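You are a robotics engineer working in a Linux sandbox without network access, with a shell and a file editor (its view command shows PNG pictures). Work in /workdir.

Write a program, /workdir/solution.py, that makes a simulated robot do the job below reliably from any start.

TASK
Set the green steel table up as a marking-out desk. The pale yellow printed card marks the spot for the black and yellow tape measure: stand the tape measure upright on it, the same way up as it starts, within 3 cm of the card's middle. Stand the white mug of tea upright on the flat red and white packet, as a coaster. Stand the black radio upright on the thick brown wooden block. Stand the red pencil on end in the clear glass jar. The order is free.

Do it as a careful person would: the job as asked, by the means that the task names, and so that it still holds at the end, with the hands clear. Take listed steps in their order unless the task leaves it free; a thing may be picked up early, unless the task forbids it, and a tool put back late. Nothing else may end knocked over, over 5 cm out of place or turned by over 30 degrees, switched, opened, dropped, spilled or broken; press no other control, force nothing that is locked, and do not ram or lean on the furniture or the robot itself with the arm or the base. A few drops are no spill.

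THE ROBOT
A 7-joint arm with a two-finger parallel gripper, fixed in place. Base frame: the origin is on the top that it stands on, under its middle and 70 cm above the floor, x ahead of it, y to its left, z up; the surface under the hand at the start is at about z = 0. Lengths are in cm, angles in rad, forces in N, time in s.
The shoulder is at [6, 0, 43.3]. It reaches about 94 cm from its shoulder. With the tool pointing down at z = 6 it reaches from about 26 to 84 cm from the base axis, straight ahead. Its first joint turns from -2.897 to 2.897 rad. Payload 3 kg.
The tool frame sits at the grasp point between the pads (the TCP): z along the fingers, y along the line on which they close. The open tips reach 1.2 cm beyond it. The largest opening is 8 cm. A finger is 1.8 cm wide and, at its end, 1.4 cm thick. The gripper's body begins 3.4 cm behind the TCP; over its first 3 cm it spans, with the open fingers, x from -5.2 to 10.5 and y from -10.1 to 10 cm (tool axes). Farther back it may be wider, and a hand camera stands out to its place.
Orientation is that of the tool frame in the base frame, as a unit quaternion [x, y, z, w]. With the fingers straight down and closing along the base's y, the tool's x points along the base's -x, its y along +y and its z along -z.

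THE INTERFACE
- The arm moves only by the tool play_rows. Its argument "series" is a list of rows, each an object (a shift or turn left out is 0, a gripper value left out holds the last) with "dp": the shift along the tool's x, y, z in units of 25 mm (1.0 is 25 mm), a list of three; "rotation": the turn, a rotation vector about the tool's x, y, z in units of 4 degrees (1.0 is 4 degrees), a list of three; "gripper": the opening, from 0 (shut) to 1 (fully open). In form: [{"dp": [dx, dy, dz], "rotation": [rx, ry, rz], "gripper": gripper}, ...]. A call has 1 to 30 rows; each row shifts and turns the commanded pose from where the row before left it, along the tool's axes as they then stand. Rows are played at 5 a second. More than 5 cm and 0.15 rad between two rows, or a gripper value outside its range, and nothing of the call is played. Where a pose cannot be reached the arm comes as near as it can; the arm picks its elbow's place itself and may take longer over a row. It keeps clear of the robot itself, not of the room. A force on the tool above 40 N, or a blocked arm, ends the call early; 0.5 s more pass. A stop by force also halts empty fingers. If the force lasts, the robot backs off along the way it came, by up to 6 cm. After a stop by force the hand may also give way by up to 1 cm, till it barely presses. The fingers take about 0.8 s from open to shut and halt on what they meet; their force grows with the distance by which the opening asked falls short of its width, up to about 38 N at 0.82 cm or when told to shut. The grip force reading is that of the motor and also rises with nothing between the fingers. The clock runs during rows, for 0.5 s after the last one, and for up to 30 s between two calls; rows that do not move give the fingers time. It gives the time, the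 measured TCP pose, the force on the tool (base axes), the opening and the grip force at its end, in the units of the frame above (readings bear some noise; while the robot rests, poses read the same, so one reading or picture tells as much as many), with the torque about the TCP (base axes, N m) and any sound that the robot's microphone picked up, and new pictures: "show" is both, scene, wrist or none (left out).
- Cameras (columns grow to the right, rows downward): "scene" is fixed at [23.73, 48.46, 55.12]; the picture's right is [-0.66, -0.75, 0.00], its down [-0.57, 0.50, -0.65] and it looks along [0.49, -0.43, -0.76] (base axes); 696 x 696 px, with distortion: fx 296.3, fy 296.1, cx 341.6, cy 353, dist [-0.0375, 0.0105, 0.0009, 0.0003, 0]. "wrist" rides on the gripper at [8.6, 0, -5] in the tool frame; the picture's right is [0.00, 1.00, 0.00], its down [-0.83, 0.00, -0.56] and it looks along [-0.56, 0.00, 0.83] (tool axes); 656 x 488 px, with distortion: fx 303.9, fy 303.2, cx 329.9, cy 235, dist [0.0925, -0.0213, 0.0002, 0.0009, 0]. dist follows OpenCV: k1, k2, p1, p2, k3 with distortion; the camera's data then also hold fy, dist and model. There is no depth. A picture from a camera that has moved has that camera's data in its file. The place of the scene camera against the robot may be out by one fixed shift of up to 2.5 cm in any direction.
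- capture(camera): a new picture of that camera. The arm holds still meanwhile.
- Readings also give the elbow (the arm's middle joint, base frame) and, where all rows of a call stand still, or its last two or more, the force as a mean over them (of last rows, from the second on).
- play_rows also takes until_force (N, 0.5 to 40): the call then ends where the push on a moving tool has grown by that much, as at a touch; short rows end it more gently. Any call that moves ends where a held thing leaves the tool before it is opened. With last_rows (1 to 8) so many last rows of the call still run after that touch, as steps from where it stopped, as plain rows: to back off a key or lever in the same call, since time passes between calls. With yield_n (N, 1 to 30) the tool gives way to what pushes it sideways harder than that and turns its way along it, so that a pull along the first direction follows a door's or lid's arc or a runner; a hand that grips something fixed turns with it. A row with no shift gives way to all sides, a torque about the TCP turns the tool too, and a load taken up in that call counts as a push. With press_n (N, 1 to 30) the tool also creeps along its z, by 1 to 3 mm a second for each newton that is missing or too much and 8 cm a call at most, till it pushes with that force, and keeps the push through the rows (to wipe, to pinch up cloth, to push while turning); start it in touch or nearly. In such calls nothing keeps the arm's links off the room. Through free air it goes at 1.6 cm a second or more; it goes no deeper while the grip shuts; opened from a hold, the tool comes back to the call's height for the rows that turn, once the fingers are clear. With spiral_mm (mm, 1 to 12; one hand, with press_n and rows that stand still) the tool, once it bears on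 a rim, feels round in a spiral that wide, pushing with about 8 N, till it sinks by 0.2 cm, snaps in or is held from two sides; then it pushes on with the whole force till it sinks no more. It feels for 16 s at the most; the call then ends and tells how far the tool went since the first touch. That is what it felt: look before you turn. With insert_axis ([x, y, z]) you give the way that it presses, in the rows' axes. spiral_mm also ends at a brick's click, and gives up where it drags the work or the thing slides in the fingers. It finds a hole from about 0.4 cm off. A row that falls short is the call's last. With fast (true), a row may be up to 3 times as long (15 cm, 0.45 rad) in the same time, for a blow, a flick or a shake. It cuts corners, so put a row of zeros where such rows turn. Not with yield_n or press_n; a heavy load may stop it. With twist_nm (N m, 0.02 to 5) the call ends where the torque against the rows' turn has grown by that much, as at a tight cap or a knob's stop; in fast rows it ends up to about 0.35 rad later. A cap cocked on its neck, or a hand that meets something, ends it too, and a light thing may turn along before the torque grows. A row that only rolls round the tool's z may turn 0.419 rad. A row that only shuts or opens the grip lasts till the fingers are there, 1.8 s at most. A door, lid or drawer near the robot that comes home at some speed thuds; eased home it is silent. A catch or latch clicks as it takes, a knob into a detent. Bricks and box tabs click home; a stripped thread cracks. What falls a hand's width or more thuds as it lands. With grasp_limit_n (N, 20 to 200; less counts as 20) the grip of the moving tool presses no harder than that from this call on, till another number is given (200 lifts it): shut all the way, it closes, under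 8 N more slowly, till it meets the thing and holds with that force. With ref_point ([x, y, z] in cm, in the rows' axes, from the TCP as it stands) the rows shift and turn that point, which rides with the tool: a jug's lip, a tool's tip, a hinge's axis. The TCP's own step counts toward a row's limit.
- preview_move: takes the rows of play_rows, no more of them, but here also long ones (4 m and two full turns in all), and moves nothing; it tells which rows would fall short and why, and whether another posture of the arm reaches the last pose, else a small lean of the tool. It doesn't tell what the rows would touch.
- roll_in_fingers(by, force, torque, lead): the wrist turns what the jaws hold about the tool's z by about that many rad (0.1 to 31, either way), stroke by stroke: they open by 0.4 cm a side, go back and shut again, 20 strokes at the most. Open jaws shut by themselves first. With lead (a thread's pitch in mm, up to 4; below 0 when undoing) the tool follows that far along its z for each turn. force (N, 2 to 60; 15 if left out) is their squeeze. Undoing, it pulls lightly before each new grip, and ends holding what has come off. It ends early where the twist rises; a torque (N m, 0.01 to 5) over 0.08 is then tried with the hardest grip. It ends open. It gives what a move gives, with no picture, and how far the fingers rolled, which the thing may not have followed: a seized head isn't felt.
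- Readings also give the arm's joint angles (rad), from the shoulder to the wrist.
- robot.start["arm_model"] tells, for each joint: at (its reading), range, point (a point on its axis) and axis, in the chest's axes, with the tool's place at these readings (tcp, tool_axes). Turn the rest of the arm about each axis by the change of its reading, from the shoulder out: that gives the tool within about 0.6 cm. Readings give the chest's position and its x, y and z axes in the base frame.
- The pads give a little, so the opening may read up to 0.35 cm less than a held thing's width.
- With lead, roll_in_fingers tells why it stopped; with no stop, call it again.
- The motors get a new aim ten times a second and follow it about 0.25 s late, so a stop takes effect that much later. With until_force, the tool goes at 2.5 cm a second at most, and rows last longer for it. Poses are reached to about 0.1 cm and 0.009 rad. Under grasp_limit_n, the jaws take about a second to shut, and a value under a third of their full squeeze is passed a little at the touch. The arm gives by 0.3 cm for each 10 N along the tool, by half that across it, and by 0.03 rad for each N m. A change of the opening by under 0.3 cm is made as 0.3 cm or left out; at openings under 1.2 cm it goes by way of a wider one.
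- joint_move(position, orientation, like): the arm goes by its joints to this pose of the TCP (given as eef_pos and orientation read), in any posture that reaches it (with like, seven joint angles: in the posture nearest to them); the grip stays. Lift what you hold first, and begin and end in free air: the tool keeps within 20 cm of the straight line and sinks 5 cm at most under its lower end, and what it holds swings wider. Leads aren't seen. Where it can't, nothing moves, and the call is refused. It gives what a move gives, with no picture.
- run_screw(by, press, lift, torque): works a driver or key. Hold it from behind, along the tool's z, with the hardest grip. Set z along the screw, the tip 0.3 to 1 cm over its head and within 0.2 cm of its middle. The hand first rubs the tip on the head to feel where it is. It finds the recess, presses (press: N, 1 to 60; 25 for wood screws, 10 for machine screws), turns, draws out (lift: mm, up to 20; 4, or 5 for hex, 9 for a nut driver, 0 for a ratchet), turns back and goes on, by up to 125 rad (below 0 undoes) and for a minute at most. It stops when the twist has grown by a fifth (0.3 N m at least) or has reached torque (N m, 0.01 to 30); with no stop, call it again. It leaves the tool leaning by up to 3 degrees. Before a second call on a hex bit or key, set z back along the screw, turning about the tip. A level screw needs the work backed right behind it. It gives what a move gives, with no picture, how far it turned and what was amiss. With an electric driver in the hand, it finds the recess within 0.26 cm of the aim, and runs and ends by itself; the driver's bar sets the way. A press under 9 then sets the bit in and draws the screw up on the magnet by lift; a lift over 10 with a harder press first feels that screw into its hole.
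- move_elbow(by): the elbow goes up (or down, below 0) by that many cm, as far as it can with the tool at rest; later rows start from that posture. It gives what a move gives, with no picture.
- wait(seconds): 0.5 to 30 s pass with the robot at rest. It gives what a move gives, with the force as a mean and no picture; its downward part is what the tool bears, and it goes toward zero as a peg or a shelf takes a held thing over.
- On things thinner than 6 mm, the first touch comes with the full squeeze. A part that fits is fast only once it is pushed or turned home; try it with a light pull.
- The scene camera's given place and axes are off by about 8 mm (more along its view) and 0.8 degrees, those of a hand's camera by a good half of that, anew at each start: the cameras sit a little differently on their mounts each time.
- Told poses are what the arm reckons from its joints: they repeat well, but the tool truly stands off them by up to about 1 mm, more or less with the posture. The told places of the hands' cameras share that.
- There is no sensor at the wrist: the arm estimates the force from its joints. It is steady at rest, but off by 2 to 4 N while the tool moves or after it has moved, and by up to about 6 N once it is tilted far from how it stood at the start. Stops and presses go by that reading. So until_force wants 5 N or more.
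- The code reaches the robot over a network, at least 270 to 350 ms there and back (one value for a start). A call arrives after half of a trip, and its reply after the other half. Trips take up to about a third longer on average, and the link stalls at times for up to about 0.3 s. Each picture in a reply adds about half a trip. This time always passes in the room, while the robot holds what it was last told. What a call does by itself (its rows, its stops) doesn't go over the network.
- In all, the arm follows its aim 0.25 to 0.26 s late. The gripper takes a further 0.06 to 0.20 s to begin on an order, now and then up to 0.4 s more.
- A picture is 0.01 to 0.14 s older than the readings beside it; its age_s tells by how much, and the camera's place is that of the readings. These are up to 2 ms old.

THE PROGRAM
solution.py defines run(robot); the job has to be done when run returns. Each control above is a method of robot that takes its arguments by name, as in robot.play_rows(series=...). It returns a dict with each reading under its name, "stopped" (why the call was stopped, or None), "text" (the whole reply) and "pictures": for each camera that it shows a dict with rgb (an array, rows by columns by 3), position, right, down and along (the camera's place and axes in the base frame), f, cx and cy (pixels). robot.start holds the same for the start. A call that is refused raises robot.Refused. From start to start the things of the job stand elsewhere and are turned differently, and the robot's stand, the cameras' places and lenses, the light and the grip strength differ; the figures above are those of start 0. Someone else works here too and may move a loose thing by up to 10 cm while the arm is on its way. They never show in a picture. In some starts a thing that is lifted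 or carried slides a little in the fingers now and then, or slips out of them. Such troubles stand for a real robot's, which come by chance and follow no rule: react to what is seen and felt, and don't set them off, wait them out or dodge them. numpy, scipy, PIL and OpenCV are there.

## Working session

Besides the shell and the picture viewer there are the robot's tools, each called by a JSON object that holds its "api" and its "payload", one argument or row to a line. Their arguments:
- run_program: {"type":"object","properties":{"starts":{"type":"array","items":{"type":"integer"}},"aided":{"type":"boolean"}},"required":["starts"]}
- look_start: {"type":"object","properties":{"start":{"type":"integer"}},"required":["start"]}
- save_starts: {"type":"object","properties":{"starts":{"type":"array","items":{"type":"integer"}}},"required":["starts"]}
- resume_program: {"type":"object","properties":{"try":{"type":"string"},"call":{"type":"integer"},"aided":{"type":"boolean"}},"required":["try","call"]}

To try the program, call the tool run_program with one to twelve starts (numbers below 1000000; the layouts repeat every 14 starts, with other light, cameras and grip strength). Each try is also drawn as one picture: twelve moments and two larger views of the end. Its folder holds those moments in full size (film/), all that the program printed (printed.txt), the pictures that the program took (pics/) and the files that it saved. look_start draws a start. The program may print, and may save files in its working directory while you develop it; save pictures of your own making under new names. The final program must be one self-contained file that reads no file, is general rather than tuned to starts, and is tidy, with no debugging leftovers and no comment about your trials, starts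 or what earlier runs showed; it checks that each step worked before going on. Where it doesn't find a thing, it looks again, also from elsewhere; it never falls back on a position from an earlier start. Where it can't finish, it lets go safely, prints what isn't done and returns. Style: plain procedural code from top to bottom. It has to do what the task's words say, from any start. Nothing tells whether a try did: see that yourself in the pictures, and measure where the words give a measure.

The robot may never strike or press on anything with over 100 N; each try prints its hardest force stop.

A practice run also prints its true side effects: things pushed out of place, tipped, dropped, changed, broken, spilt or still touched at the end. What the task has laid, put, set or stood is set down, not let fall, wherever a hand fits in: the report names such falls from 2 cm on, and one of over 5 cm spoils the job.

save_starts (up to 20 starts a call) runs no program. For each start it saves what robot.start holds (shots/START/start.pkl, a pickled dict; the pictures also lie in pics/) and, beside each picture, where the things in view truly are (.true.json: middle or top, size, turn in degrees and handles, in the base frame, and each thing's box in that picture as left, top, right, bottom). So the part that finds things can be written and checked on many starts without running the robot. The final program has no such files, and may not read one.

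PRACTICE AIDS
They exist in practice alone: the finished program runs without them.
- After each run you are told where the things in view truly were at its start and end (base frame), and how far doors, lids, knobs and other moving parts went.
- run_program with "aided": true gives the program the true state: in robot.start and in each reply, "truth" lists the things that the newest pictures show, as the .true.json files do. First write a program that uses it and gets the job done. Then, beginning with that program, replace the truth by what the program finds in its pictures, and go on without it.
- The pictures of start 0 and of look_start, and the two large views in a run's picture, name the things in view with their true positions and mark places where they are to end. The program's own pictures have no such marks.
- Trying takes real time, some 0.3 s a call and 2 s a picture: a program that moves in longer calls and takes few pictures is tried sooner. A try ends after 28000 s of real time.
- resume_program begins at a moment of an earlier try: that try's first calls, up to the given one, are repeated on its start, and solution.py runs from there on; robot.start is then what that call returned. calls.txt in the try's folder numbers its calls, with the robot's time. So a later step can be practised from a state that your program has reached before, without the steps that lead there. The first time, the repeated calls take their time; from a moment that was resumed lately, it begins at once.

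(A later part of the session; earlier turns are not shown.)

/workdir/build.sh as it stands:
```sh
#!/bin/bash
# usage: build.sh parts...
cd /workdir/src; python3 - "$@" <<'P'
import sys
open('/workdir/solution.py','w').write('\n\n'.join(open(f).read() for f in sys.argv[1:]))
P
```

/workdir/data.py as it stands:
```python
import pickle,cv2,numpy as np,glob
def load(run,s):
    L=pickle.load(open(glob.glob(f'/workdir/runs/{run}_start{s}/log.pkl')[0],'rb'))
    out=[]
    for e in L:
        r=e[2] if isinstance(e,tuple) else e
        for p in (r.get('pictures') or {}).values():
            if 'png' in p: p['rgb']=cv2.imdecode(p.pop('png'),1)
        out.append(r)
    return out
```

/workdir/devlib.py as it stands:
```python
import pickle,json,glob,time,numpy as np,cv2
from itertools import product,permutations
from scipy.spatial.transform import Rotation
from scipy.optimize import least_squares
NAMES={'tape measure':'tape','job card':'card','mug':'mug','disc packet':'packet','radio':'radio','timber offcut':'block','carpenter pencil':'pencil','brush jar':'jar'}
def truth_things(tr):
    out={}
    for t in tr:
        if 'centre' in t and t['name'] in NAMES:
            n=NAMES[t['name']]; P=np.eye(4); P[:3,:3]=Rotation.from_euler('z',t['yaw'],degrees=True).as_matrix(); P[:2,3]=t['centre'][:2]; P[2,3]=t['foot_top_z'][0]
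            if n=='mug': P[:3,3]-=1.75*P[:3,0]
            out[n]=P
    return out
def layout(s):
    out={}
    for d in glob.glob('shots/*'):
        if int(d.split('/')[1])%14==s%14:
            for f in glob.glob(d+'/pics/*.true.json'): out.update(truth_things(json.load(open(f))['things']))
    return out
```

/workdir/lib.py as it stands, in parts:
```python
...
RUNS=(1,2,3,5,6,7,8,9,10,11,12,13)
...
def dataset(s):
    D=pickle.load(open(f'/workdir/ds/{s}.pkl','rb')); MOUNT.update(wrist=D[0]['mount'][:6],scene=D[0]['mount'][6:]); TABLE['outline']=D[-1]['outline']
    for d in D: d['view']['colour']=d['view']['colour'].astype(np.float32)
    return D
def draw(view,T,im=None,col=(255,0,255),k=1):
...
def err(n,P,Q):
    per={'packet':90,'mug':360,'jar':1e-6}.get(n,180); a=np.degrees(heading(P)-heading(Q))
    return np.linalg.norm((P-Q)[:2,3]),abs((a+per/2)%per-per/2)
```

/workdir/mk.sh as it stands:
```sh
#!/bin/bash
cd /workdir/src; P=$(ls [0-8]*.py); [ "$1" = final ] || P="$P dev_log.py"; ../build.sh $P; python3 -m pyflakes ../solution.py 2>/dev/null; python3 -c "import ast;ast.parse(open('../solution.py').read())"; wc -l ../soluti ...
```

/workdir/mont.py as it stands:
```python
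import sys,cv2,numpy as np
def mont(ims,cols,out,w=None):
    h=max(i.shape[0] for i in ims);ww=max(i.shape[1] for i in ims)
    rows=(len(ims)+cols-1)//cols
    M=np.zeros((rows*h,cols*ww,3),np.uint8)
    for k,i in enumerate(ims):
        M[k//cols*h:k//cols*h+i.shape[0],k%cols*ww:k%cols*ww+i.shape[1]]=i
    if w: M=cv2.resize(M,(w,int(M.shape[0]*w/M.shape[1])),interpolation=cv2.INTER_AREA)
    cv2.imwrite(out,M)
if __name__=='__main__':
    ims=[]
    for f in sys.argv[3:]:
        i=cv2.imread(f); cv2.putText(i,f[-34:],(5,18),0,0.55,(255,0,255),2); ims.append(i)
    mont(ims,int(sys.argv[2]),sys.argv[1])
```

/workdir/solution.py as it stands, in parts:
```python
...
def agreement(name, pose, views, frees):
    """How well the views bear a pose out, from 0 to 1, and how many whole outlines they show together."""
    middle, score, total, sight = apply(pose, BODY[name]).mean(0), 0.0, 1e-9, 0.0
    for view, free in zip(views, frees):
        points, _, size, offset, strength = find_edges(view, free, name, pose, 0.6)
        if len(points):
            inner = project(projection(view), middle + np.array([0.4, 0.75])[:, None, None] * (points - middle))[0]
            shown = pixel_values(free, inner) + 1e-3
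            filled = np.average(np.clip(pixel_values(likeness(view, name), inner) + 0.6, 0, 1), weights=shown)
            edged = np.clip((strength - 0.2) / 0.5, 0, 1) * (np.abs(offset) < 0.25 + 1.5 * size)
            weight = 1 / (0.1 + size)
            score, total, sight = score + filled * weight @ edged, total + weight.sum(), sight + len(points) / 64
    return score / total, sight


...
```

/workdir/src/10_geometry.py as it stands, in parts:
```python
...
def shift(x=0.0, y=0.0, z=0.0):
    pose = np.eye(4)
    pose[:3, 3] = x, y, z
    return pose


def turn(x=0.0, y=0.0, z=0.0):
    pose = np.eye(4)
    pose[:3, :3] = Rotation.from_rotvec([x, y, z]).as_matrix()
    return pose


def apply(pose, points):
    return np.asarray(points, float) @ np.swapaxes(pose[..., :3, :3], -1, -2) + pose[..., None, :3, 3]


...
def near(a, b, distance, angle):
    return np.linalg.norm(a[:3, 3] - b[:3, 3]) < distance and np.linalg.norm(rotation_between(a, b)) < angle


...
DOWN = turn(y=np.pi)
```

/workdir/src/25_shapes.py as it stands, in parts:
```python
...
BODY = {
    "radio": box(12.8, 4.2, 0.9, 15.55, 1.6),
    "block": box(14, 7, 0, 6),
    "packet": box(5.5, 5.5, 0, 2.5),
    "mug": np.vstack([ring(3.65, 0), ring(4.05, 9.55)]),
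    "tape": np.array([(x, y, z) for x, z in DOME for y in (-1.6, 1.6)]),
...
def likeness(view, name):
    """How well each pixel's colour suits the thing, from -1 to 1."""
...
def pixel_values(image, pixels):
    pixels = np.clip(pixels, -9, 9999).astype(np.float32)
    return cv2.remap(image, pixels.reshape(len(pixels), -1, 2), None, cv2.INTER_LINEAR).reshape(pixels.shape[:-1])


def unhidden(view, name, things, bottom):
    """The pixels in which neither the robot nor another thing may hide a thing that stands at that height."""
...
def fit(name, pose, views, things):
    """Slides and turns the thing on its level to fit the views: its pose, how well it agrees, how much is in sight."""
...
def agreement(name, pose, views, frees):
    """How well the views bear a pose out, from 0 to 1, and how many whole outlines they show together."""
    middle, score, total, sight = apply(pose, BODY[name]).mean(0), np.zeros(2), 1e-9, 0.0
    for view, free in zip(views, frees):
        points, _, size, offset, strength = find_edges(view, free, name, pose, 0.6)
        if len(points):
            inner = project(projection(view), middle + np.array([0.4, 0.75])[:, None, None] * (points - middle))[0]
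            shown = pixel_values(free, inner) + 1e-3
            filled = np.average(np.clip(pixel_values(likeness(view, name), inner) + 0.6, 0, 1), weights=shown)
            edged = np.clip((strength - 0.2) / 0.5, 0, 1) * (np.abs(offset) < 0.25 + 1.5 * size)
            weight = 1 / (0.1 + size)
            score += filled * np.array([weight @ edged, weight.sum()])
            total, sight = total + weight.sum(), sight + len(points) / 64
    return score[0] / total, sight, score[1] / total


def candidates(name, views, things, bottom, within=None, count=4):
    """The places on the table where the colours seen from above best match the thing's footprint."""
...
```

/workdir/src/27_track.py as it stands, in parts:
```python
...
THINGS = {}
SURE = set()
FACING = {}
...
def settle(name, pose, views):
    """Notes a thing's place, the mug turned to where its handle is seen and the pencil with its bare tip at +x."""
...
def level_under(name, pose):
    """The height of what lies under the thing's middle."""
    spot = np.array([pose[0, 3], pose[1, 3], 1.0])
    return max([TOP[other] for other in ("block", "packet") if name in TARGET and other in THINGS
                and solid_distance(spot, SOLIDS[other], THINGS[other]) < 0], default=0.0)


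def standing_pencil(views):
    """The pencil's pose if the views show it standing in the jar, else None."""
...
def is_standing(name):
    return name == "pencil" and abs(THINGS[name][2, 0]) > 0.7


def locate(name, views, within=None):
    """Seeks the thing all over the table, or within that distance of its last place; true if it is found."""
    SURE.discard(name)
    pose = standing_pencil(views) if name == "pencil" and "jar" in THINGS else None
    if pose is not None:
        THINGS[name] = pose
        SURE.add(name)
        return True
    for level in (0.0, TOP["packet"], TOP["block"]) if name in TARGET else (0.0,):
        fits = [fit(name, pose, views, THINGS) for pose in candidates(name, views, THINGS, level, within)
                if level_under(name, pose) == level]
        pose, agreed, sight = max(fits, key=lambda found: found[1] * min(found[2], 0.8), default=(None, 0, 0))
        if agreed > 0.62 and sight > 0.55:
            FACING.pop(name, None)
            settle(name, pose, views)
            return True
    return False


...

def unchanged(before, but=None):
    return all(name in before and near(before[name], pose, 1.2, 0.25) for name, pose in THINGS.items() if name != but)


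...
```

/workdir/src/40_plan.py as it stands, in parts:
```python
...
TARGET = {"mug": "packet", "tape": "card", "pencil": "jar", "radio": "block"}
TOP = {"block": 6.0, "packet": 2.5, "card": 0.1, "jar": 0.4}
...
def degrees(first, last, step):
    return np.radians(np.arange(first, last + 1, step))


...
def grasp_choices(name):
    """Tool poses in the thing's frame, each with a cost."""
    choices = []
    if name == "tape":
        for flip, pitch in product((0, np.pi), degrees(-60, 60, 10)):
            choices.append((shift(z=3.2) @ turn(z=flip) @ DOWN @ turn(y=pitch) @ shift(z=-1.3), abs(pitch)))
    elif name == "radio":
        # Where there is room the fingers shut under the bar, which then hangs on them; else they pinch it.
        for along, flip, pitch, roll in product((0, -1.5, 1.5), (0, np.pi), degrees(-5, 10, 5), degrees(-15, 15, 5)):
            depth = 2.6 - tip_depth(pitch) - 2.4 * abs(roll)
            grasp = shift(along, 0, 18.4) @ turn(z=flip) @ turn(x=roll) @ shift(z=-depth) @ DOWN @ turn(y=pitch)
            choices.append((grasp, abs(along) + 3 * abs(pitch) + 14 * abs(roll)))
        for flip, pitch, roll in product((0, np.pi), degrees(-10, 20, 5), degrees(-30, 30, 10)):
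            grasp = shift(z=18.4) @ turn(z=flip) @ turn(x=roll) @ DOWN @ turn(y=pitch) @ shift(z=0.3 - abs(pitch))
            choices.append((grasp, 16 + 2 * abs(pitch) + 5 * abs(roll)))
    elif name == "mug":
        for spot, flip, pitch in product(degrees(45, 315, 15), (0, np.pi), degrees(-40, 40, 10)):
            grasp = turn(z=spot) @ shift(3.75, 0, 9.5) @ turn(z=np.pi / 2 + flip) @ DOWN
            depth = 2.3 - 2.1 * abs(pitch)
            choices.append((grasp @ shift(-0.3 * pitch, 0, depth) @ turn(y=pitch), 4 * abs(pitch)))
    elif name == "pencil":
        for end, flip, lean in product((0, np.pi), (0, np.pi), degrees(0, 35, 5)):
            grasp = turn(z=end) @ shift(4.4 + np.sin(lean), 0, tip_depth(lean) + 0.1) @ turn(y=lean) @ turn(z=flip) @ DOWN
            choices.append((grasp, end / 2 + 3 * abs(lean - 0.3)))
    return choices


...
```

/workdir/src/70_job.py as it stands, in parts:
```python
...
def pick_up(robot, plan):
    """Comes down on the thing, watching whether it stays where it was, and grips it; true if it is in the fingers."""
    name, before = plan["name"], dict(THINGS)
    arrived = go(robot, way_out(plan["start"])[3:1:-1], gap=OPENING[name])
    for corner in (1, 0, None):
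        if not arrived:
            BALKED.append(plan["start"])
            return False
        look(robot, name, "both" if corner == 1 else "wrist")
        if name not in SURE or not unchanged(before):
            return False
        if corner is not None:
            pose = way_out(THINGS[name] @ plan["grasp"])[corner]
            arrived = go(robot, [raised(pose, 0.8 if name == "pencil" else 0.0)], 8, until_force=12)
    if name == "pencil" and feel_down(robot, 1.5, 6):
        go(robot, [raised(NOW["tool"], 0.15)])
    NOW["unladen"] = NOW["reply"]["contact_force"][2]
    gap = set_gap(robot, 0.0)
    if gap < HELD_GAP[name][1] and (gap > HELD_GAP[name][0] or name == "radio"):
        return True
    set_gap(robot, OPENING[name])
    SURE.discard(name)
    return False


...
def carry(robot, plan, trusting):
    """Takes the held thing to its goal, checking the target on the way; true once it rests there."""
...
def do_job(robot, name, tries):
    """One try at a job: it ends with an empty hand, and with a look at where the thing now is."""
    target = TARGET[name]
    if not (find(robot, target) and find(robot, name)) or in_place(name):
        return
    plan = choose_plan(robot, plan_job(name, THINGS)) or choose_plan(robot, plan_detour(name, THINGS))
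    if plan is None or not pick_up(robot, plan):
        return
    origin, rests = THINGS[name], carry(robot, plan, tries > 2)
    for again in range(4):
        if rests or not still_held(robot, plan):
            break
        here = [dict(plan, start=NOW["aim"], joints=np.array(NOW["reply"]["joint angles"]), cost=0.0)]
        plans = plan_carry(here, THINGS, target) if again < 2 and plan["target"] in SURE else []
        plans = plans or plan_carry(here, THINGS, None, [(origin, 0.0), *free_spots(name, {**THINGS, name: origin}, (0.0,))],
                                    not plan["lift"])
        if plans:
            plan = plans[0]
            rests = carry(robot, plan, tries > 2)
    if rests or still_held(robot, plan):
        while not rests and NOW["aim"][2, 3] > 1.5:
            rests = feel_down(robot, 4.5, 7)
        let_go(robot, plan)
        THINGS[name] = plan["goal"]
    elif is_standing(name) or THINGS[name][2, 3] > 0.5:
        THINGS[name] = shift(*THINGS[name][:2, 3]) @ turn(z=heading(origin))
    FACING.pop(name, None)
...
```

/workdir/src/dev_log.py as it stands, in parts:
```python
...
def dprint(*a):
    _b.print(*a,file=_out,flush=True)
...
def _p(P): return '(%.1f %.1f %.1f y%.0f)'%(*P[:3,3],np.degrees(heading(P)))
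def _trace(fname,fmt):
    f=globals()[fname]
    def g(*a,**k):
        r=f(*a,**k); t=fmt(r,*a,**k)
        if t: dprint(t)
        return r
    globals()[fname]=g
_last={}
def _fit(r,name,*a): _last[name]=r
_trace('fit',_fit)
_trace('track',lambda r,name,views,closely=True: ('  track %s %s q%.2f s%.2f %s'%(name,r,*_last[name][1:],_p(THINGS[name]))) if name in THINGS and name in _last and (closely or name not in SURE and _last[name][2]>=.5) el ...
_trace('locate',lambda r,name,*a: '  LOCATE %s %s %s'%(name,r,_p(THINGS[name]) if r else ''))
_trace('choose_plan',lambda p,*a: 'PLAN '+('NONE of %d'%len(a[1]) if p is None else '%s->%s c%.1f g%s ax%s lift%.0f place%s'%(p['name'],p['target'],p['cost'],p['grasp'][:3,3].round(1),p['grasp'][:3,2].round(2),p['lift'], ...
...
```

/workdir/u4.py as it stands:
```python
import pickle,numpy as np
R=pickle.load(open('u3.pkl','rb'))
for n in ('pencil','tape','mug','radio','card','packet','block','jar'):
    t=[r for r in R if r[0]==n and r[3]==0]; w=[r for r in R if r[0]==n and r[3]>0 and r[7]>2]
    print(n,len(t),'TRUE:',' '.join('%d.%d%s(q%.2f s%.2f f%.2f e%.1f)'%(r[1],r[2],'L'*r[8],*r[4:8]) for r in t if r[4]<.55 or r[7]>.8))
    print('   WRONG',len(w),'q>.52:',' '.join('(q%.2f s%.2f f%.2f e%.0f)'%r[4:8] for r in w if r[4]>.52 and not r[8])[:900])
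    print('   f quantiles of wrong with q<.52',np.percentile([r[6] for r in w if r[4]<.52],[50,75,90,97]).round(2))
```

```bash
cd /workdir && sed -i "s/'L'\*r\[8\]/'L'*int(r[8])/; s/\[:900\]/[:420]/; s/for n in ('pencil',/for n in (/" u4.py && python3 u4.py
```

```text
tape 163 TRUE: 9.23(q0.79 s1.00 f0.79 e0.8) 9.24(q0.82 s0.58 f0.87 e1.1)
   WRONG 284 q>.52: (q0.65 s0.28 f0.99 e2)
   f quantiles of wrong with q<.52 [0.08 0.39 0.65 0.95]
mug 139 TRUE: 1.36L(q0.70 s0.48 f1.00 e1.2) 2.20L(q0.32 s0.38 f1.00 e0.1) 2.21L(q0.29 s0.27 f1.00 e2.0) 2.23L(q0.35 s0.41 f1.00 e0.4) 2.33L(q0.62 s0.33 f1.00 e2.4) 2.37L(q0.54 s0.66 f1.00 e0.1) 3.20L(q0.72 s0.28 f1.00 e3.5) 3.26L(q0.65 s0.34 f1.00 e1.5) 3.31L(q0.50 s0.36 f1.00 e2.4) 3.33L(q0.50 s0.41 f1.00 e3.9) 6.37L(q0.53 s0.66 f1.00 e0.2) 7.22L(q0.51 s0.42 f1.00 e1.2) 8.14L(q0.87 s0.30 f0.98 e1.1) 9.32L(q0.69 s0.30 f0.97 e0.9) 9.36L(q0.40 s0.38 f0.87 e1.0)
   WRONG 226 q>.52: 
   f quantiles of wrong with q<.52 [0.5  0.77 0.9  1.  ]
radio 131 TRUE: 1.2(q0.98 s0.28 f1.00 e0.8) 1.13(q0.49 s0.33 f1.00 e1.6) 2.27(q0.92 s0.38 f1.00 e1.2) 3.37L(q0.83 s0.30 f0.94 e1.4) 5.10(q0.78 s0.31 f0.91 e4.0) 5.11(q0.41 s0.30 f0.97 e0.9) 7.9(q1.00 s0.64 f1.00 e0.8) 8.2(q0.55 s0.36 f0.71 e0.5) 8.26(q0.75 s0.33 f0.79 e1.2) 9.36L(q0.84 s0.36 f0.84 e1.6) 10.34L(q0.81 s0.30 f0.92 e1.3)
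   WRONG 231 q>.52: (q0.67 s0.73 f0.94 e2) (q0.78 s0.39 f0.96 e8) (q0.56 s0.67 f1.00 e4) (q0.59 s0.42 f0.80 e3) (q0.66 s0.33 f0.98 e4) (q0.69 s0.28 f0.95 e5) (q0.64 s1.36 f0.98 e2) (q0.91 s0.39 f0.95 e7) (q0.69 s0.45 f0.97 e4) (q0.52 s0.53 f0.87 e9) (q0.59 s0.52 f0.98 e5) (q0.61 s0.41 f0.98 e5) (q0.56 s0.72 f1.00 e4) (q0.96 s0.39 f1.00 e4) (q0.77 s0.42 f0.98 e4) (q0.69 s0.44 f0.95 e6) (q0.53 s0.39 f0.96 e7) (q0.59 s0.27 f0.81 e3) (q0.60
   f quantiles of wrong with q<.52 [0.75 0.87 0.97 1.  ]
card 177 TRUE: 1.2(q0.31 s0.91 f0.31 e0.2) 1.21L(q0.51 s0.64 f0.56 e0.1) 2.8(q0.19 s0.62 f1.00 e2.2) 2.9(q0.19 s0.77 f1.00 e2.0) 2.10(q0.34 s0.69 f1.00 e0.1) 5.22L(q0.44 s0.44 f0.47 e0.1) 6.34L(q0.53 s0.50 f0.53 e0.1) 11.28L(q0.28 s0.34 f0.28 e0.1)
   WRONG 308 q>.52: (q0.56 s0.73 f0.93 e4) (q0.60 s0.30 f0.96 e5) (q0.66 s0.55 f1.00 e3) (q0.57 s0.45 f0.97 e5) (q0.55 s0.39 f0.99 e5) (q0.62 s0.55 f0.84 e5) (q0.60 s0.64 f0.93 e3) (q0.60 s0.47 f0.99 e2) (q0.69 s0.58 f0.98 e5)
   f quantiles of wrong with q<.52 [0.31 0.54 0.8  0.97]
packet 193 TRUE: 
   WRONG 299 q>.52: (q0.53 s0.27 f1.00 e5) (q0.53 s0.27 f1.00 e5) (q0.53 s0.30 f1.00 e4)
   f quantiles of wrong with q<.52 [0.46 0.66 0.81 0.94]
block 111 TRUE: 7.31L(q0.00 s0.31 f0.00 e0.1)
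   WRONG 191 q>.52: (q0.53 s1.00 f1.00 e3) (q0.73 s0.36 f1.00 e2) (q0.69 s0.34 f1.00 e6) (q0.53 s0.33 f1.00 e9) (q0.61 s1.00 f1.00 e2) (q0.67 s0.72 f1.00 e5) (q0.64 s0.62 f1.00 e9) (q0.54 s1.58 f0.97 e4) (q0.58 s0.50 f0.89 e6) (q0.55 s1.00 f1.00 e3) (q0.53 s1.00 f1.00 e3) (q0.54 s0.59 f0.87 e7) (q0.61 s0.38 f0.90 e6) (q0.55 s0.36 f0.87 e8) (q0.53 s0.78 f0.91 e5) (q0.72 s0.58 f1.00 e5) (q0.53 s1.31 f1.00 e4) (q0.57 s0.45 f1.00 e4) (q0.58
   f quantiles of wrong with q<.52 [0.71 0.86 0.93 1.  ]
jar 140 TRUE: 3.1(q0.33 s1.00 f0.61 e0.4) 3.15(q0.36 s1.00 f0.62 e0.3)
   WRONG 228 q>.52: 
   f quantiles of wrong with q<.52 [0.   0.33 0.58 0.84]
```

```bash
cd /workdir && python3 - <<'E'
p='src/25_shapes.py'; s=open(p).read()
s=s.replace('''    middle, score, total, sight = apply(pose, BODY[name]).mean(0), np.zeros(2), 1e-9, 0.0
''','''    middle, score, total, sight = apply(pose, BODY[name]).mean(0), 0.0, 1e-9, 0.0
''')
s=s.replace('''            score += filled * np.array([weight @ edged, weight.sum()])
            total, sight = total + weight.sum(), sight + len(points) / 64
    return score[0] / total, sight, score[1] / total''','''            score, total, sight = score + filled * weight @ edged, total + weight.sum(), sight + len(points) / 64
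    faint = name == "card" or name == "mug" and pose[2, 3] > 1
    return score / total * (1.3 if faint else 1.0), sight''')
open(p,'w').write(s)
p='src/27_track.py'; s=open(p).read()
a=s.index('def locate('); b=s.index('def unchanged(')
s=s[:a]+'''def locate(name, views, within=None, least=0.62):
    """Seeks the thing all over the table, or within that distance of its last place; true if it is found."""
    pose = standing_pencil(views) if name == "pencil" and "jar" in THINGS else None
    if pose is not None:
        THINGS[name] = pose
        SURE.add(name)
        return True
    for level in (0.0, TOP["packet"], TOP["block"]) if name in TARGET else (0.0,):
        fits = [fit(name, pose, views, THINGS) for pose in candidates(name, views, THINGS, level, within)
                if level_under(name, pose) == level]
        pose, agreed, sight = max(fits, key=lambda found: found[1] * min(found[2], 0.8), default=(None, 0, 0))
        if agreed > least and sight > 0.55:
            if name not in THINGS or not near(pose, THINGS[name], 1.0, 0.2):
                FACING.pop(name, None)
            settle(name, pose, views)
            return True
    return False


def track(name, views, closely=True):
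    """Checks the thing against new views, seeks it nearby if they disagree, and notes whether its place is sure."""
    if name not in THINGS or is_standing(name):
        if closely:
            SURE.discard(name)
            locate(name, views)
        return
    pose, agreed, sight = fit(name, THINGS[name], views, THINGS)
    if sight < (0.25 if closely else 0.6):
        return
    stays = near(pose, THINGS[name], 1.0, 0.2)
    if not (stays and agreed > (0.9 if closely else 0.7)) and locate(name, views, 18.0, max(0.62, agreed + 0.08)):
        return
    if agreed > 0.52:
        SURE.add(name)
        if closely or not stays:
            settle(name, pose, views)
    elif closely or agreed < 0.25:
        SURE.discard(name)


'''+s[b:]
open(p,'w').write(s)
p='src/40_plan.py'; s=open(p).read()
s=s.replace('''        for flip, pitch in product((0, np.pi), degrees(-60, 60, 10)):
            choices.append((shift(z=3.2) @ turn(z=flip) @ DOWN @ turn(y=pitch) @ shift(z=-1.3), abs(pitch)))''',
'''        # Fingers that come a little askew turn it straight as they shut.
        for flip, skew, pitch in product((0, np.pi), degrees(-24, 24, 8), degrees(-55, 55, 5)):
            grasp = shift(z=3.2) @ turn(z=flip + skew) @ DOWN @ turn(y=pitch) @ shift(z=-1.3)
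            choices.append((grasp, abs(pitch) + 10 * abs(skew)))''')
open(p,'w').write(s)
p='src/70_job.py'; s=open(p).read()
s=s.replace('''    origin, rests = THINGS[name], carry(robot, plan, tries > 2)''','''    trusting = tries > 2 or name == "tape"
    origin, rests = THINGS[name], carry(robot, plan, trusting)''').replace('rests = carry(robot, plan, tries > 2)','rests = carry(robot, plan, trusting)')
open(p,'w').write(s)
p='src/dev_log.py'; s=open(p).read()
s=s.replace('''_trace('track',lambda r,name,views,closely=True: ('  track %s %s q%.2f s%.2f %s'%(name,r,*_last[name][1:],_p(THINGS[name]))) if name in THINGS and name in _last and (closely or name not in SURE and _last[name][2]>=.5) else None)''',
'''_track=track
def track(name,views,closely=True):
    old=THINGS.get(name); was=name in SURE
    f=fit(name,old,views,THINGS)[1:] if old is not None and not is_standing(name) else (0,0)
    _track(name,views,closely)
    if name in THINGS and (closely or was and name not in SURE or old is not THINGS[name]): dprint('  track%s %s %s q%.2f s%.2f %s'%('' if closely else '(side)',name,'sure' if name in SURE else 'UNSURE',*f,_p(THINGS[name])))''')
s=s.replace('''_trace('locate',lambda r,name,*a: '  LOCATE %s %s %s'%(name,r,_p(THINGS[name]) if r else ''))''','''_trace('locate',lambda r,name,*a: '  LOCATE %s %s %s'%(name,r,_p(THINGS[name]) if r else '') if r or len(a)<2 else None)''')
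s=s.replace('''_last={}
def _fit(r,name,*a): _last[name]=r
_trace('fit',_fit)
''','')
open(p,'w').write(s)
E
cat > u5.py <<'E'
# outcome of track() for right and displaced beliefs
from lib import *
from collections import Counter
rng=np.random.default_rng(0); C={}; bad=[]
for s in RUNS[int(sys.argv[1])::2]:
    D=dataset(s)
    for k in sorted({d['k'] for d in D}):
        ds=[d for d in D if d['k']==k]; T=ds[0]['T']; V=[d['view'] for d in ds]
        if 'pencil' in ds[0]['bad']: continue
        held=[n for n in TARGET if ds[0]['gap']<3.3 and T[n][2,3]>.3 and np.linalg.norm(T[n][:2,3]-ds[0]['tool'][:2,3])<9]
        for n in T:
            if n in held or n in ds[0]['bad']: continue
            closely=np.linalg.norm(T[n][:2,3]-ds[0]['tool'][:2,3])<12
            for d in (0,rng.uniform(3,10)):
                a=rng.uniform(0,6.3); B=shift(d*np.cos(a),d*np.sin(a))@T[n]@turn(z=rng.uniform(-.3,.3)*(d>0))
                if d and not closely and rng.random()<.6: continue
                THINGS.clear(); THINGS.update(T); THINGS[n]=B; SURE.add(n); FACING.clear()
                sight=fit(n,B,V,THINGS)[2]
                if sight<(.25 if closely else .6): continue
                track(n,V,closely); e=err(n,THINGS[n],T[n])[0]
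                out='unsure' if n not in SURE else 'right' if e<1.2 else 'wrong'
                C.setdefault((n,closely,d>0),Counter())[out]+=1
                if (not d and out!='right') or (closely and out=='wrong'): bad.append('%d.%d %s %s d%.0f %s e%.1f s%.2f'%(s,k,n,'C' if closely else '',d,out,e,sight))
for k in sorted(C): print(k[0],'close' if k[1] else 'side','moved' if k[2] else 'stays',dict(C[k]),end=' | ')
print(); print('; '.join(bad))
E
export OMP_NUM_THREADS=1 OPENBLAS_NUM_THREADS=1; time (python3 u5.py 0 > o0.txt & python3 u5.py 1 > o1.txt; wait); cat o0.txt o1.txt
```

```text
block side stays {'right': 34} | block side moved {'right': 14} | block close stays {'right': 2} | block close moved {'unsure': 10, 'right': 2} | card side stays {'right': 38} | card side moved {'unsure': 1, 'right': 11} | card close stays {'right': 28} | card close moved {'right': 24, 'unsure': 4} | jar side stays {'right': 61} | jar side moved {'right': 25, 'unsure': 1} | jar close stays {'right': 3} | jar close moved {'right': 3} | mug side stays {'right': 31} | mug side moved {'right': 10, 'wrong': 1} | mug close stays {'right': 25} | mug close moved {'right': 18, 'unsure': 4} | packet side stays {'right': 38} | packet side moved {'right': 18, 'unsure': 3} | packet close stays {'right': 18} | packet close moved {'right': 8, 'unsure': 6} | pencil side stays {'right': 53} | pencil side moved {'right': 19, 'unsure': 2} | pencil close stays {'right': 31} | pencil close moved {'right': 29, 'wrong': 1, 'unsure': 3} | radio side stays {'right': 15} | radio side moved {'right': 7} | radio close stays {'right': 40, 'wrong': 1} | radio close moved {'right': 20, 'unsure': 20, 'wrong': 2} | tape side stays {'right': 36} | tape side moved {'unsure': 6, 'right': 11} | tape close stays {'right':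 42} | tape close moved {'right': 32, 'unsure': 7} | 
1.35 pencil C d3 wrong e2.4 s0.70; 8.25 radio C d8 wrong e6.4 s0.36; 8.26 radio C d0 wrong e1.2 s0.33; 12.25 radio C d3 wrong e2.6 s0.30
block side stays {'right': 31} | block side moved {'right': 12} | block close stays {'unsure': 1} | block close moved {'unsure': 11} | card side stays {'right': 44, 'unsure': 1} | card side moved {'right': 13, 'unsure': 1} | card close stays {'right': 39} | card close moved {'unsure': 7, 'right': 27, 'wrong': 2} | jar side stays {'right': 48} | jar side moved {'right': 12, 'unsure': 4} | jar close stays {'right': 4} | jar close moved {'right': 4} | mug side stays {'right': 30} | mug side moved {'right': 14} | mug close stays {'right': 23} | mug close moved {'right': 21, 'unsure': 2} | packet side stays {'right': 40} | packet side moved {'right': 19} | packet close stays {'right': 22} | packet close moved {'unsure': 14, 'right': 5, 'wrong': 1} | pencil side stays {'right': 62} | pencil side moved {'right': 19, 'unsure': 5, 'wrong': 2} | pencil close stays {'right': 27} | pencil close moved {'right': 18, 'unsure': 2} | radio side stays {'right': 18} | radio side moved {'right': 7, 'wrong': 1} | radio close stays {'right': 34} | radio close moved {'right': 14, 'unsure': 17, 'wrong': 3} | tape side stays {'right': 29} | tape side moved {'unsure': 5, 'right': 10, 'wrong': 1} | tape close stays {'right': 46} | tape close moved {'right': 36, 'unsure': 6} | 
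2.9 card  d0 unsure e0.0 s0.77; 7.11 packet C d3 wrong e3.5 s0.25; 7.31 block C d0 unsure e0.0 s0.31; 9.17 card C d7 wrong e5.1 s0.50; 9.30 radio C d4 wrong e5.6 s0.34; 11.9 card C d5 wrong e3.4 s0.28; 11.18 radio C d7 wrong e6.7 s0.39; 13.22 radio C d10 wrong e1.5 s0.66
real	1m17.415s
user	2m29.836s
sys	0m2.715s
```

```bash
cd /workdir && sed -i 's/look(robot, name, "both" if corner == 1 else "wrist")/look(robot, name)/' src/70_job.py && cat > u2.py <<'E'
from lib import *
o=[]
for d in dataset(7):
    if d['k'] in (30,31) and d['view']['camera']=='wrist':
        v=d['view']; o+=[draw(v,{n:d['T'][n] for n in('block','radio')}),cv2.cvtColor((((likeness(v,'block')+1)*100+50)*unhidden(v,'block',d['T'],0)).astype(np.uint8),cv2.COLOR_GRAY2BGR)]
cv2.imwrite('v/a.png',cv2.resize(np.hstack(o),None,fx=.6,fy=.6,interpolation=cv2.INTER_AREA))
E
python3 u2.py
```

```text
(no output)
```

View /workdir/v/a.png

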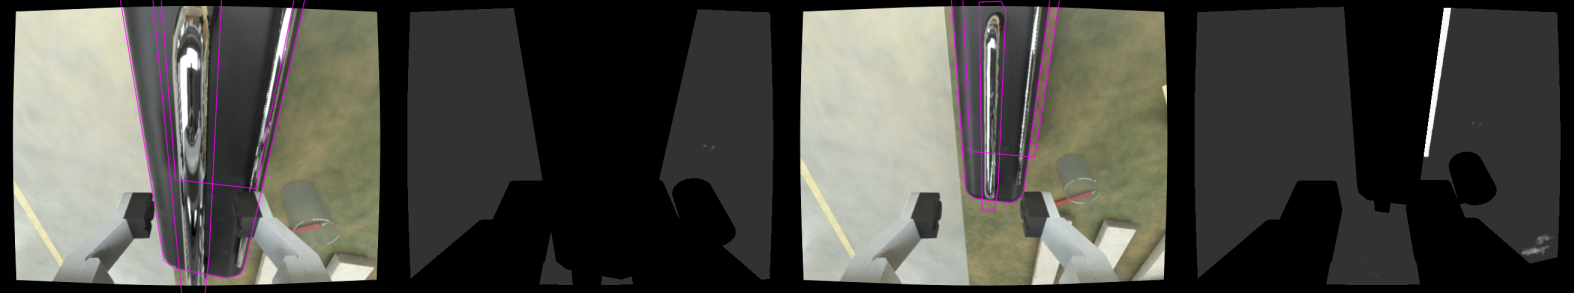

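```bash
cd /workdir && python3 - <<'E'
p='src/25_shapes.py'; s=open(p).read()
s=s.replace('''            shown = pixel_values(free, inner) + 1e-3
            filled = np.average(np.clip(pixel_values(likeness(view, name), inner) + 0.6, 0, 1), weights=shown)
''','''            shown = pixel_values(free, inner)
            filled = (1.7 + np.sum(shown * np.clip(pixel_values(likeness(view, name), inner) + 0.6, 0, 1))) / (2 + shown.sum())
''')
open(p,'w').write(s)
E
python3 tplan.py 2; ./mk.sh
cat > rep.py <<'E'
# compact report of dev.txt for a run
import sys,glob,re
for f in sorted(glob.glob(f'/workdir/runs/{sys.argv[1]}_start*/dev.txt'),key=lambda f:int(re.search(r'start(\d+)',f)[1])):
    if len(sys.argv)>2 and re.search(r'start(\d+)',f)[1] not in sys.argv[2:]: continue
    out=[]; surveyed=False
    for l in open(f):
        l=l.rstrip()
        if l.startswith('PLAN'): surveyed=True
        if l.startswith('   #'):
            if 'REFUSED' in l or 'preview' in l or ('stopped' in l and 'changed by as much' not in l) or 'short' in l: out.append('['+re.sub(r' q \[.*?\]','',l.strip())[:190]+']')
        elif l.startswith('PLAN'): out.append(' '.join(l.split()[1:3]) if 'NONE' not in l else l)
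        elif l.startswith('JOB'): out.append('OK' if 'True' in l else 'FAIL'); out.append('|')
        elif l.startswith('PICK'): out+=['nopick'] if 'False' in l else []
        elif l.startswith('CARRY'): out.append(('dz' if 'True' in l else 'NOCARRY dz')+l.split()[-1])
        elif l.startswith('  track'):
            if 'UNSURE' in l or 'side' in l: out.append('{'+l.strip()+'}')
        elif l.startswith('  LOCATE'):
            if 'False' in l: out.append('{'+l.strip()+'}')
        elif not l.startswith('MOUNT'): out.append(l)
    print(re.search(r'start(\d+)',f)[1],':',' '.join(out))
E
```

```text
2 28s cost 11.0: mug c0.8 z7.2 ax[-0. -0. -1.] lift5 | tape c5.1 z4.0 ax[ 0.77 -0.   -0.64] lift5 | pencil c3.8 z1.5 ax[ 0.26 -0.   -0.97] lift12 | radio c1.3 z17.0 ax[ 0.  0. -1.] lift8 x0.0 off[0. 0.] | 
1427 ../solution.py
```

{"api": "run_program", "payload": {
  "starts": [0,2,3,4,5,7,8]
}}

```text
start 0: the program ran to its end; ended at 301 s after 108 calls; force stops 0; side effects: none; picture: runs/007_start0/film.png
truly, at the start (base frame, cm): tape measure middle [36.1, -13.2, 3.3], turned -45.0 degrees; job card middle [38.6, 11.3, 0.0], turned -102.0 degrees; mug middle [46.8, -5.3, 4.8], turned 98.0 degrees; disc packet middle [57.6, 7.4, 1.3], turned 50.0 degrees; radio middle [64.3, 43.1, 9.6], turned -45.0 degrees; timber offcut middle [86.1, 19.7, 3.0], turned -45.0 degrees; carpenter pencil middle [49.1, 18.6, 0.4], turned 153.0 degrees; brush jar top [66.4, 16.5, 0.4], turned 6.0 degrees; brush jar middle [66.4, 16.5, 4.5], turned 6.0 degrees; radio tuning knob middle [67.7, 32.5, 5.6], turned to 0.0 degrees (shut 0.0, open 270.0); radio volume knob middle [64.4, 35.8, 5.6], turned to 0.0 degrees (shut 0.0, open 270.0)
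truly, at the end (base frame, cm): tape measure middle [38.7, 11.4, 3.4], turned 3.0 degrees; job card middle [38.6, 11.3, 0.0], turned -102.0 degrees; mug middle [57.1, 9.3, 7.2], turned 111.0 degrees; disc packet middle [57.6, 7.4, 1.2], turned 50.0 degrees; radio middle [87.3, 19.6, 15.6], turned -45.0 degrees; timber offcut middle [86.1, 19.7, 3.0], turned -45.0 degrees; carpenter pencil middle [66.6, 16.6, 5.9], turned 23.0 degrees; brush jar top [66.4, 16.5, 0.4], turned 6.0 degrees; radio volume knob middle [87.3, 12.3, 11.6], turned to 0.0 degrees (shut 0.0, open 270.0); brush jar middle [66.4, 16.5, 4.5], turned 6.0 degrees; radio tuning knob middle [90.7, 9.0, 11.6], turned to 0.0 degrees (shut 0.0, open 270.0)
truly, parts that move: radio tuning knob turns from 0 (shut) to 270 (open) degrees: 0 at the start, 0 to 0 on the way, 0 at the end; radio volume knob turns from 0 (shut) to 270 (open) degrees: 0 at the start, 0 to 0 on the way, 0 at the end

start 2: the program ran to its end; ended at 307 s after 108 calls; force stops 0; side effects: none; picture: runs/007_start2/film.png
truly, at the start (base frame, cm): tape measure middle [90.4, -3.7, 3.3], turned 45.0 degrees; job card middle [74.0, 11.5, 0.0], turned -9.0 degrees; mug middle [86.6, 2.8, 4.8], turned -139.0 degrees; disc packet middle [79.8, 30.5, 1.3], turned 150.0 degrees; radio middle [25.2, 28.0, 9.6], turned 123.0 degrees; timber offcut middle [48.1, 60.2, 3.0], turned 96.0 degrees; carpenter pencil middle [62.7, 34.3, 0.4], turned 88.0 degrees; brush jar top [64.7, 45.9, 0.4], turned -133.0 degrees; radio volume knob middle [26.7, 35.1, 5.6], turned to 0.0 degrees (shut 0.0, open 270.0); radio tuning knob middle [24.2, 39.1, 5.6], turned to 0.0 degrees (shut 0.0, open 270.0)
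truly, at the end (base frame, cm): tape measure middle [73.8, 11.5, 3.4], turned 20.0 degrees; job card middle [74.0, 11.5, 0.0], turned -9.0 degrees; mug middle [78.5, 29.1, 7.2], turned -120.0 degrees; disc packet middle [79.8, 30.5, 1.2], turned 150.0 degrees; radio middle [47.3, 60.2, 15.6], turned 96.0 degrees; timber offcut middle [48.1, 60.2, 3.0], turned 96.0 degrees; carpenter pencil middle [64.8, 46.0, 5.9], turned -66.0 degrees; brush jar top [64.8, 45.9, 0.4], turned -133.0 degrees; brush jar middle [64.8, 45.9, 4.5], turned -133.0 degrees; radio volume knob middle [51.8, 66.0, 11.6], turned to 0.0 degrees (shut 0.0, open 270.0); radio tuning knob middle [51.3, 70.6, 11.6], turned to 0.0 degrees (shut 0.0, open 270.0)
truly, parts that move: radio volume knob turns from 0 (shut) to 270 (open) degrees: 0 at the start, 0 to 0 on the way, 0 at the end; radio tuning knob turns from 0 (shut) to 270 (open) degrees: 0 at the start, 0 to 0 on the way, 0 at the end

start 3: the program ran to its end; ended at 565 s after 183 calls; force stops 0; side effects: none; picture: runs/007_start3/film.png
truly, at the start (base frame, cm): tape measure middle [84.1, -10.9, 3.3], turned 45.0 degrees; job card middle [67.3, 8.3, 0.0], turned 53.0 degrees; mug middle [86.2, 9.4, 4.8], turned -49.0 degrees; disc packet middle [72.3, 30.9, 1.3], turned -155.0 degrees; radio middle [22.7, 23.7, 9.6], turned -98.0 degrees; timber offcut middle [39.5, 57.8, 3.0], turned -14.0 degrees; carpenter pencil middle [55.2, 17.5, 0.4], turned 92.0 degrees; brush jar top [55.6, 35.3, 0.4], turned -29.0 degrees; radio volume knob middle [16.9, 19.3, 5.6], turned to 0.0 degrees (shut 0.0, open 270.0); radio tuning knob middle [16.3, 14.6, 5.6], turned to 0.0 degrees (shut 0.0, open 270.0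)
truly, at the end (base frame, cm): tape measure middle [67.4, 8.4, 3.4], turned 53.0 degrees; job card middle [67.3, 8.3, 0.0], turned 53.0 degrees; mug middle [73.6, 29.8, 7.2], turned -37.0 degrees; disc packet middle [72.4, 30.9, 1.2], turned -155.0 degrees; radio middle [39.6, 57.9, 15.6], turned -15.0 degrees; timber offcut middle [39.5, 57.8, 3.0], turned -14.0 degrees; carpenter pencil middle [55.7, 33.9, 5.7], turned -97.0 degrees; brush jar top [55.6, 35.4, 0.4], turned -28.0 degrees
truly, parts that move: radio volume knob turns from 0 (shut) to 270 (open) degrees: 0 at the start, 0 to 0 on the way, 0 at the end; radio tuning knob turns from 0 (shut) to 270 (open) degrees: 0 at the start, 0 to 0 on the way, 0 at the end

start 4: the program ran to its end; ended at 360 s after 118 calls; force stops 0; side effects: none; picture: runs/007_start4/film.png
truly, at the start (base frame, cm): tape measure middle [54.4, -58.4, 3.3], turned 0.0 degrees; job card middle [47.7, -41.0, 0.0], turned -91.0 degrees; mug middle [75.3, -59.6, 4.8], turned 124.0 degrees; disc packet middle [62.5, -38.2, 1.3], turned -86.0 degrees; radio middle [41.9, 12.1, 9.6], turned -174.0 degrees; timber offcut middle [74.1, -5.2, 3.0], turned 105.0 degrees; carpenter pencil middle [39.2, -19.7, 0.4], turned 80.0 degrees; brush jar top [57.6, -15.2, 0.4], turned 83.0 degrees; brush jar middle [57.6, -15.2, 4.5], turned 83.0 degrees
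truly, at the end (base frame, cm): tape measure middle [47.8, -41.0, 3.4], turned -1.0 degrees; job card middle [47.7, -41.0, 0.0], turned -91.0 degrees; mug middle [60.7, -37.1, 7.2], turned 142.0 degrees; disc packet middle [62.5, -38.2, 1.2], turned -86.0 degrees; radio middle [73.8, -5.5, 15.6], turned 105.0 degrees; timber offcut middle [74.1, -5.2, 3.0], turned 105.0 degrees; carpenter pencil middle [57.4, -15.5, 5.9], turned 105.0 degrees; brush jar top [57.6, -15.2, 0.4], turned 83.0 degrees; brush jar middle [57.6, -15.2, 4.5], turned 83.0 degrees
truly, parts that move: radio volume knob turns from 0 (shut) to 270 (open) degrees: 0 at the start, 0 to 0 on the way, 0 at the end; radio tuning knob turns from 0 (shut) to 270 (open) degrees: 159.9 at the start, 159.9 to 159.9 on the way, 159.9 at the end

start 5: the program ran to its end; ended at 345 s after 122 calls; force stops 0; side effects: none; picture: runs/007_start5/film.png
truly, at the start (base frame, cm): tape measure middle [47.2, 16.6, 3.3], turned 0.0 degrees; job card middle [27.0, 30.7, 0.0], turned 92.0 degrees; mug middle [31.8, 10.3, 4.8], turned 14.0 degrees; disc packet middle [43.8, 37.6, 1.3], turned -118.0 degrees; radio middle [15.0, 75.9, 9.6], turned 0.0 degrees; timber offcut middle [47.0, 74.7, 3.0], turned 0.0 degrees; carpenter pencil middle [25.6, 43.9, 0.4], turned 165.0 degrees; brush jar top [38.5, 54.9, 0.4], turned 178.0 degrees
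truly, at the end (base frame, cm): tape measure middle [27.1, 30.7, 3.4], turned 31.0 degrees; job card middle [27.0, 30.7, 0.0], turned 92.0 degrees; mug middle [44.1, 39.3, 7.2], turned 39.0 degrees; disc packet middle [43.8, 37.6, 1.2], turned -118.0 degrees; radio middle [47.2, 73.6, 15.6], turned 0.0 degrees; timber offcut middle [47.0, 74.7, 3.0], turned 0.0 degrees; carpenter pencil middle [39.6, 54.4, 5.6], turned -31.0 degrees; brush jar top [38.5, 54.9, 0.4], turned 178.0 degrees; brush jar middle [38.5, 54.9, 4.5], turned 178.0 degrees; radio volume knob middle [52.3, 68.4, 11.6], turned to 0.0 degrees (shut 0.0, open 270.0); radio tuning knob middle [57.0, 68.4, 11.6], turned to 0.0 degrees (shut 0.0, open 270.0)
truly, parts that move: radio tuning knob turns from 0 (shut) to 270 (open) degrees: 0 at the start, 0 to 0 on the way, 0 at the end; radio volume knob turns from 0 (shut) to 270 (open) degrees: 0 at the start, 0 to 0 on the way, 0 at the end

start 7: the program ran to its end; ended at 301 s after 105 calls; force stops 0; side effects: none; picture: runs/007_start7/film.png
truly, at the start (base frame, cm): tape measure middle [15.0, -26.5, 3.3], turned -45.0 degrees; job card middle [61.1, -15.1, 0.0], turned 168.0 degrees; mug middle [33.6, -37.9, 4.8], turned 117.0 degrees; disc packet middle [45.0, -24.3, 1.3], turned 77.0 degrees; radio middle [60.0, 32.3, 9.6], turned 128.0 degrees; timber offcut middle [88.2, 7.6, 3.0], turned -45.0 degrees; carpenter pencil middle [53.6, 15.7, 0.4], turned -101.0 degrees; brush jar top [62.6, 9.3, 0.4], turned -108.0 degrees; brush jar middle [62.6, 9.3, 4.5], turned -108.0 degrees
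truly, at the end (base frame, cm): tape measure middle [61.2, -15.1, 3.4], turned 3.0 degrees; job card middle [61.1, -15.1, 0.0], turned 168.0 degrees; mug middle [43.9, -23.4, 7.2], turned 140.0 degrees; disc packet middle [45.0, -24.3, 1.2], turned 77.0 degrees; radio middle [88.2, 6.4, 15.6], turned 130.0 degrees; timber offcut middle [88.2, 7.6, 3.0], turned -45.0 degrees; carpenter pencil middle [62.2, 9.6, 5.9], turned -38.0 degrees; brush jar top [62.6, 9.3, 0.4], turned -108.0 degrees; brush jar middle [62.6, 9.3, 4.5], turned -108.0 degrees
Not done: the pencil is not seen standing in its place at the jar.

start 8: the program ran to its end; ended at 425 s after 131 calls; force stops 0; side effects: mug tipped; something was spilt; picture: runs/007_start8/film.png
truly, at the start (base frame, cm): tape measure middle [43.5, -46.8, 3.3], turned 0.0 degrees; job card middle [46.4, -33.1, 0.0], turned 154.0 degrees; mug middle [44.4, -57.1, 4.8], turned -3.0 degrees; disc packet middle [66.6, -54.9, 1.3], turned -130.0 degrees; radio middle [40.0, 7.6, 9.6], turned -41.0 degrees; timber offcut middle [69.6, 7.0, 3.0], turned 112.0 degrees; carpenter pencil middle [62.3, -35.7, 0.4], turned 45.0 degrees; brush jar top [56.2, -18.1, 0.4], turned -65.0 degrees; radio volume knob middle [40.5, 0.3, 5.6], turned to 0.0 degrees (shut 0.0, open 270.0); radio tuning knob middle [44.0, -2.8, 5.6], turned to 0.0 degrees (shut 0.0, open 270.0); brush jar middle [56.2, -18.1, 4.5], turned -65.0 degrees
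truly, at the end (base frame, cm): tape measure middle [46.4, -33.1, 3.4], turned 4.0 degrees; job card middle [46.4, -33.1, 0.0], turned 154.0 degrees; mug middle [59.2, -52.5, 4.6], turned 42.0 degrees; disc packet middle [67.1, -55.1, 1.3], turned -129.0 degrees; radio middle [70.1, 7.2, 15.6], turned -68.0 degrees; timber offcut middle [69.6, 7.0, 3.0], turned 112.0 degrees; carpenter pencil middle [56.2, -18.0, 5.9], turned 104.0 degrees; brush jar top [56.2, -18.1, 0.4], turned -65.0 degrees; radio tuning knob middle [69.1, -3.9, 11.6], turned to 0.0 degrees (shut 0.0, open 270.0); radio volume knob middle [67.3, 0.4, 11.6], turned to 0.0 degrees (shut 0.0, open 270.0); brush jar middle [56.2, -18.1, 4.5], turned -65.0 degrees
truly, parts that move: radio volume knob turns from 0 (shut) to 270 (open) degrees: 0 at the start, 0 to 0 on the way, 0 at the end; radio tuning knob turns from 0 (shut) to 270 (open) degrees: 0 at the start, 0 to 0 on the way, 0 at the end
Not done: the mug is not seen standing in its place at the packet.
```

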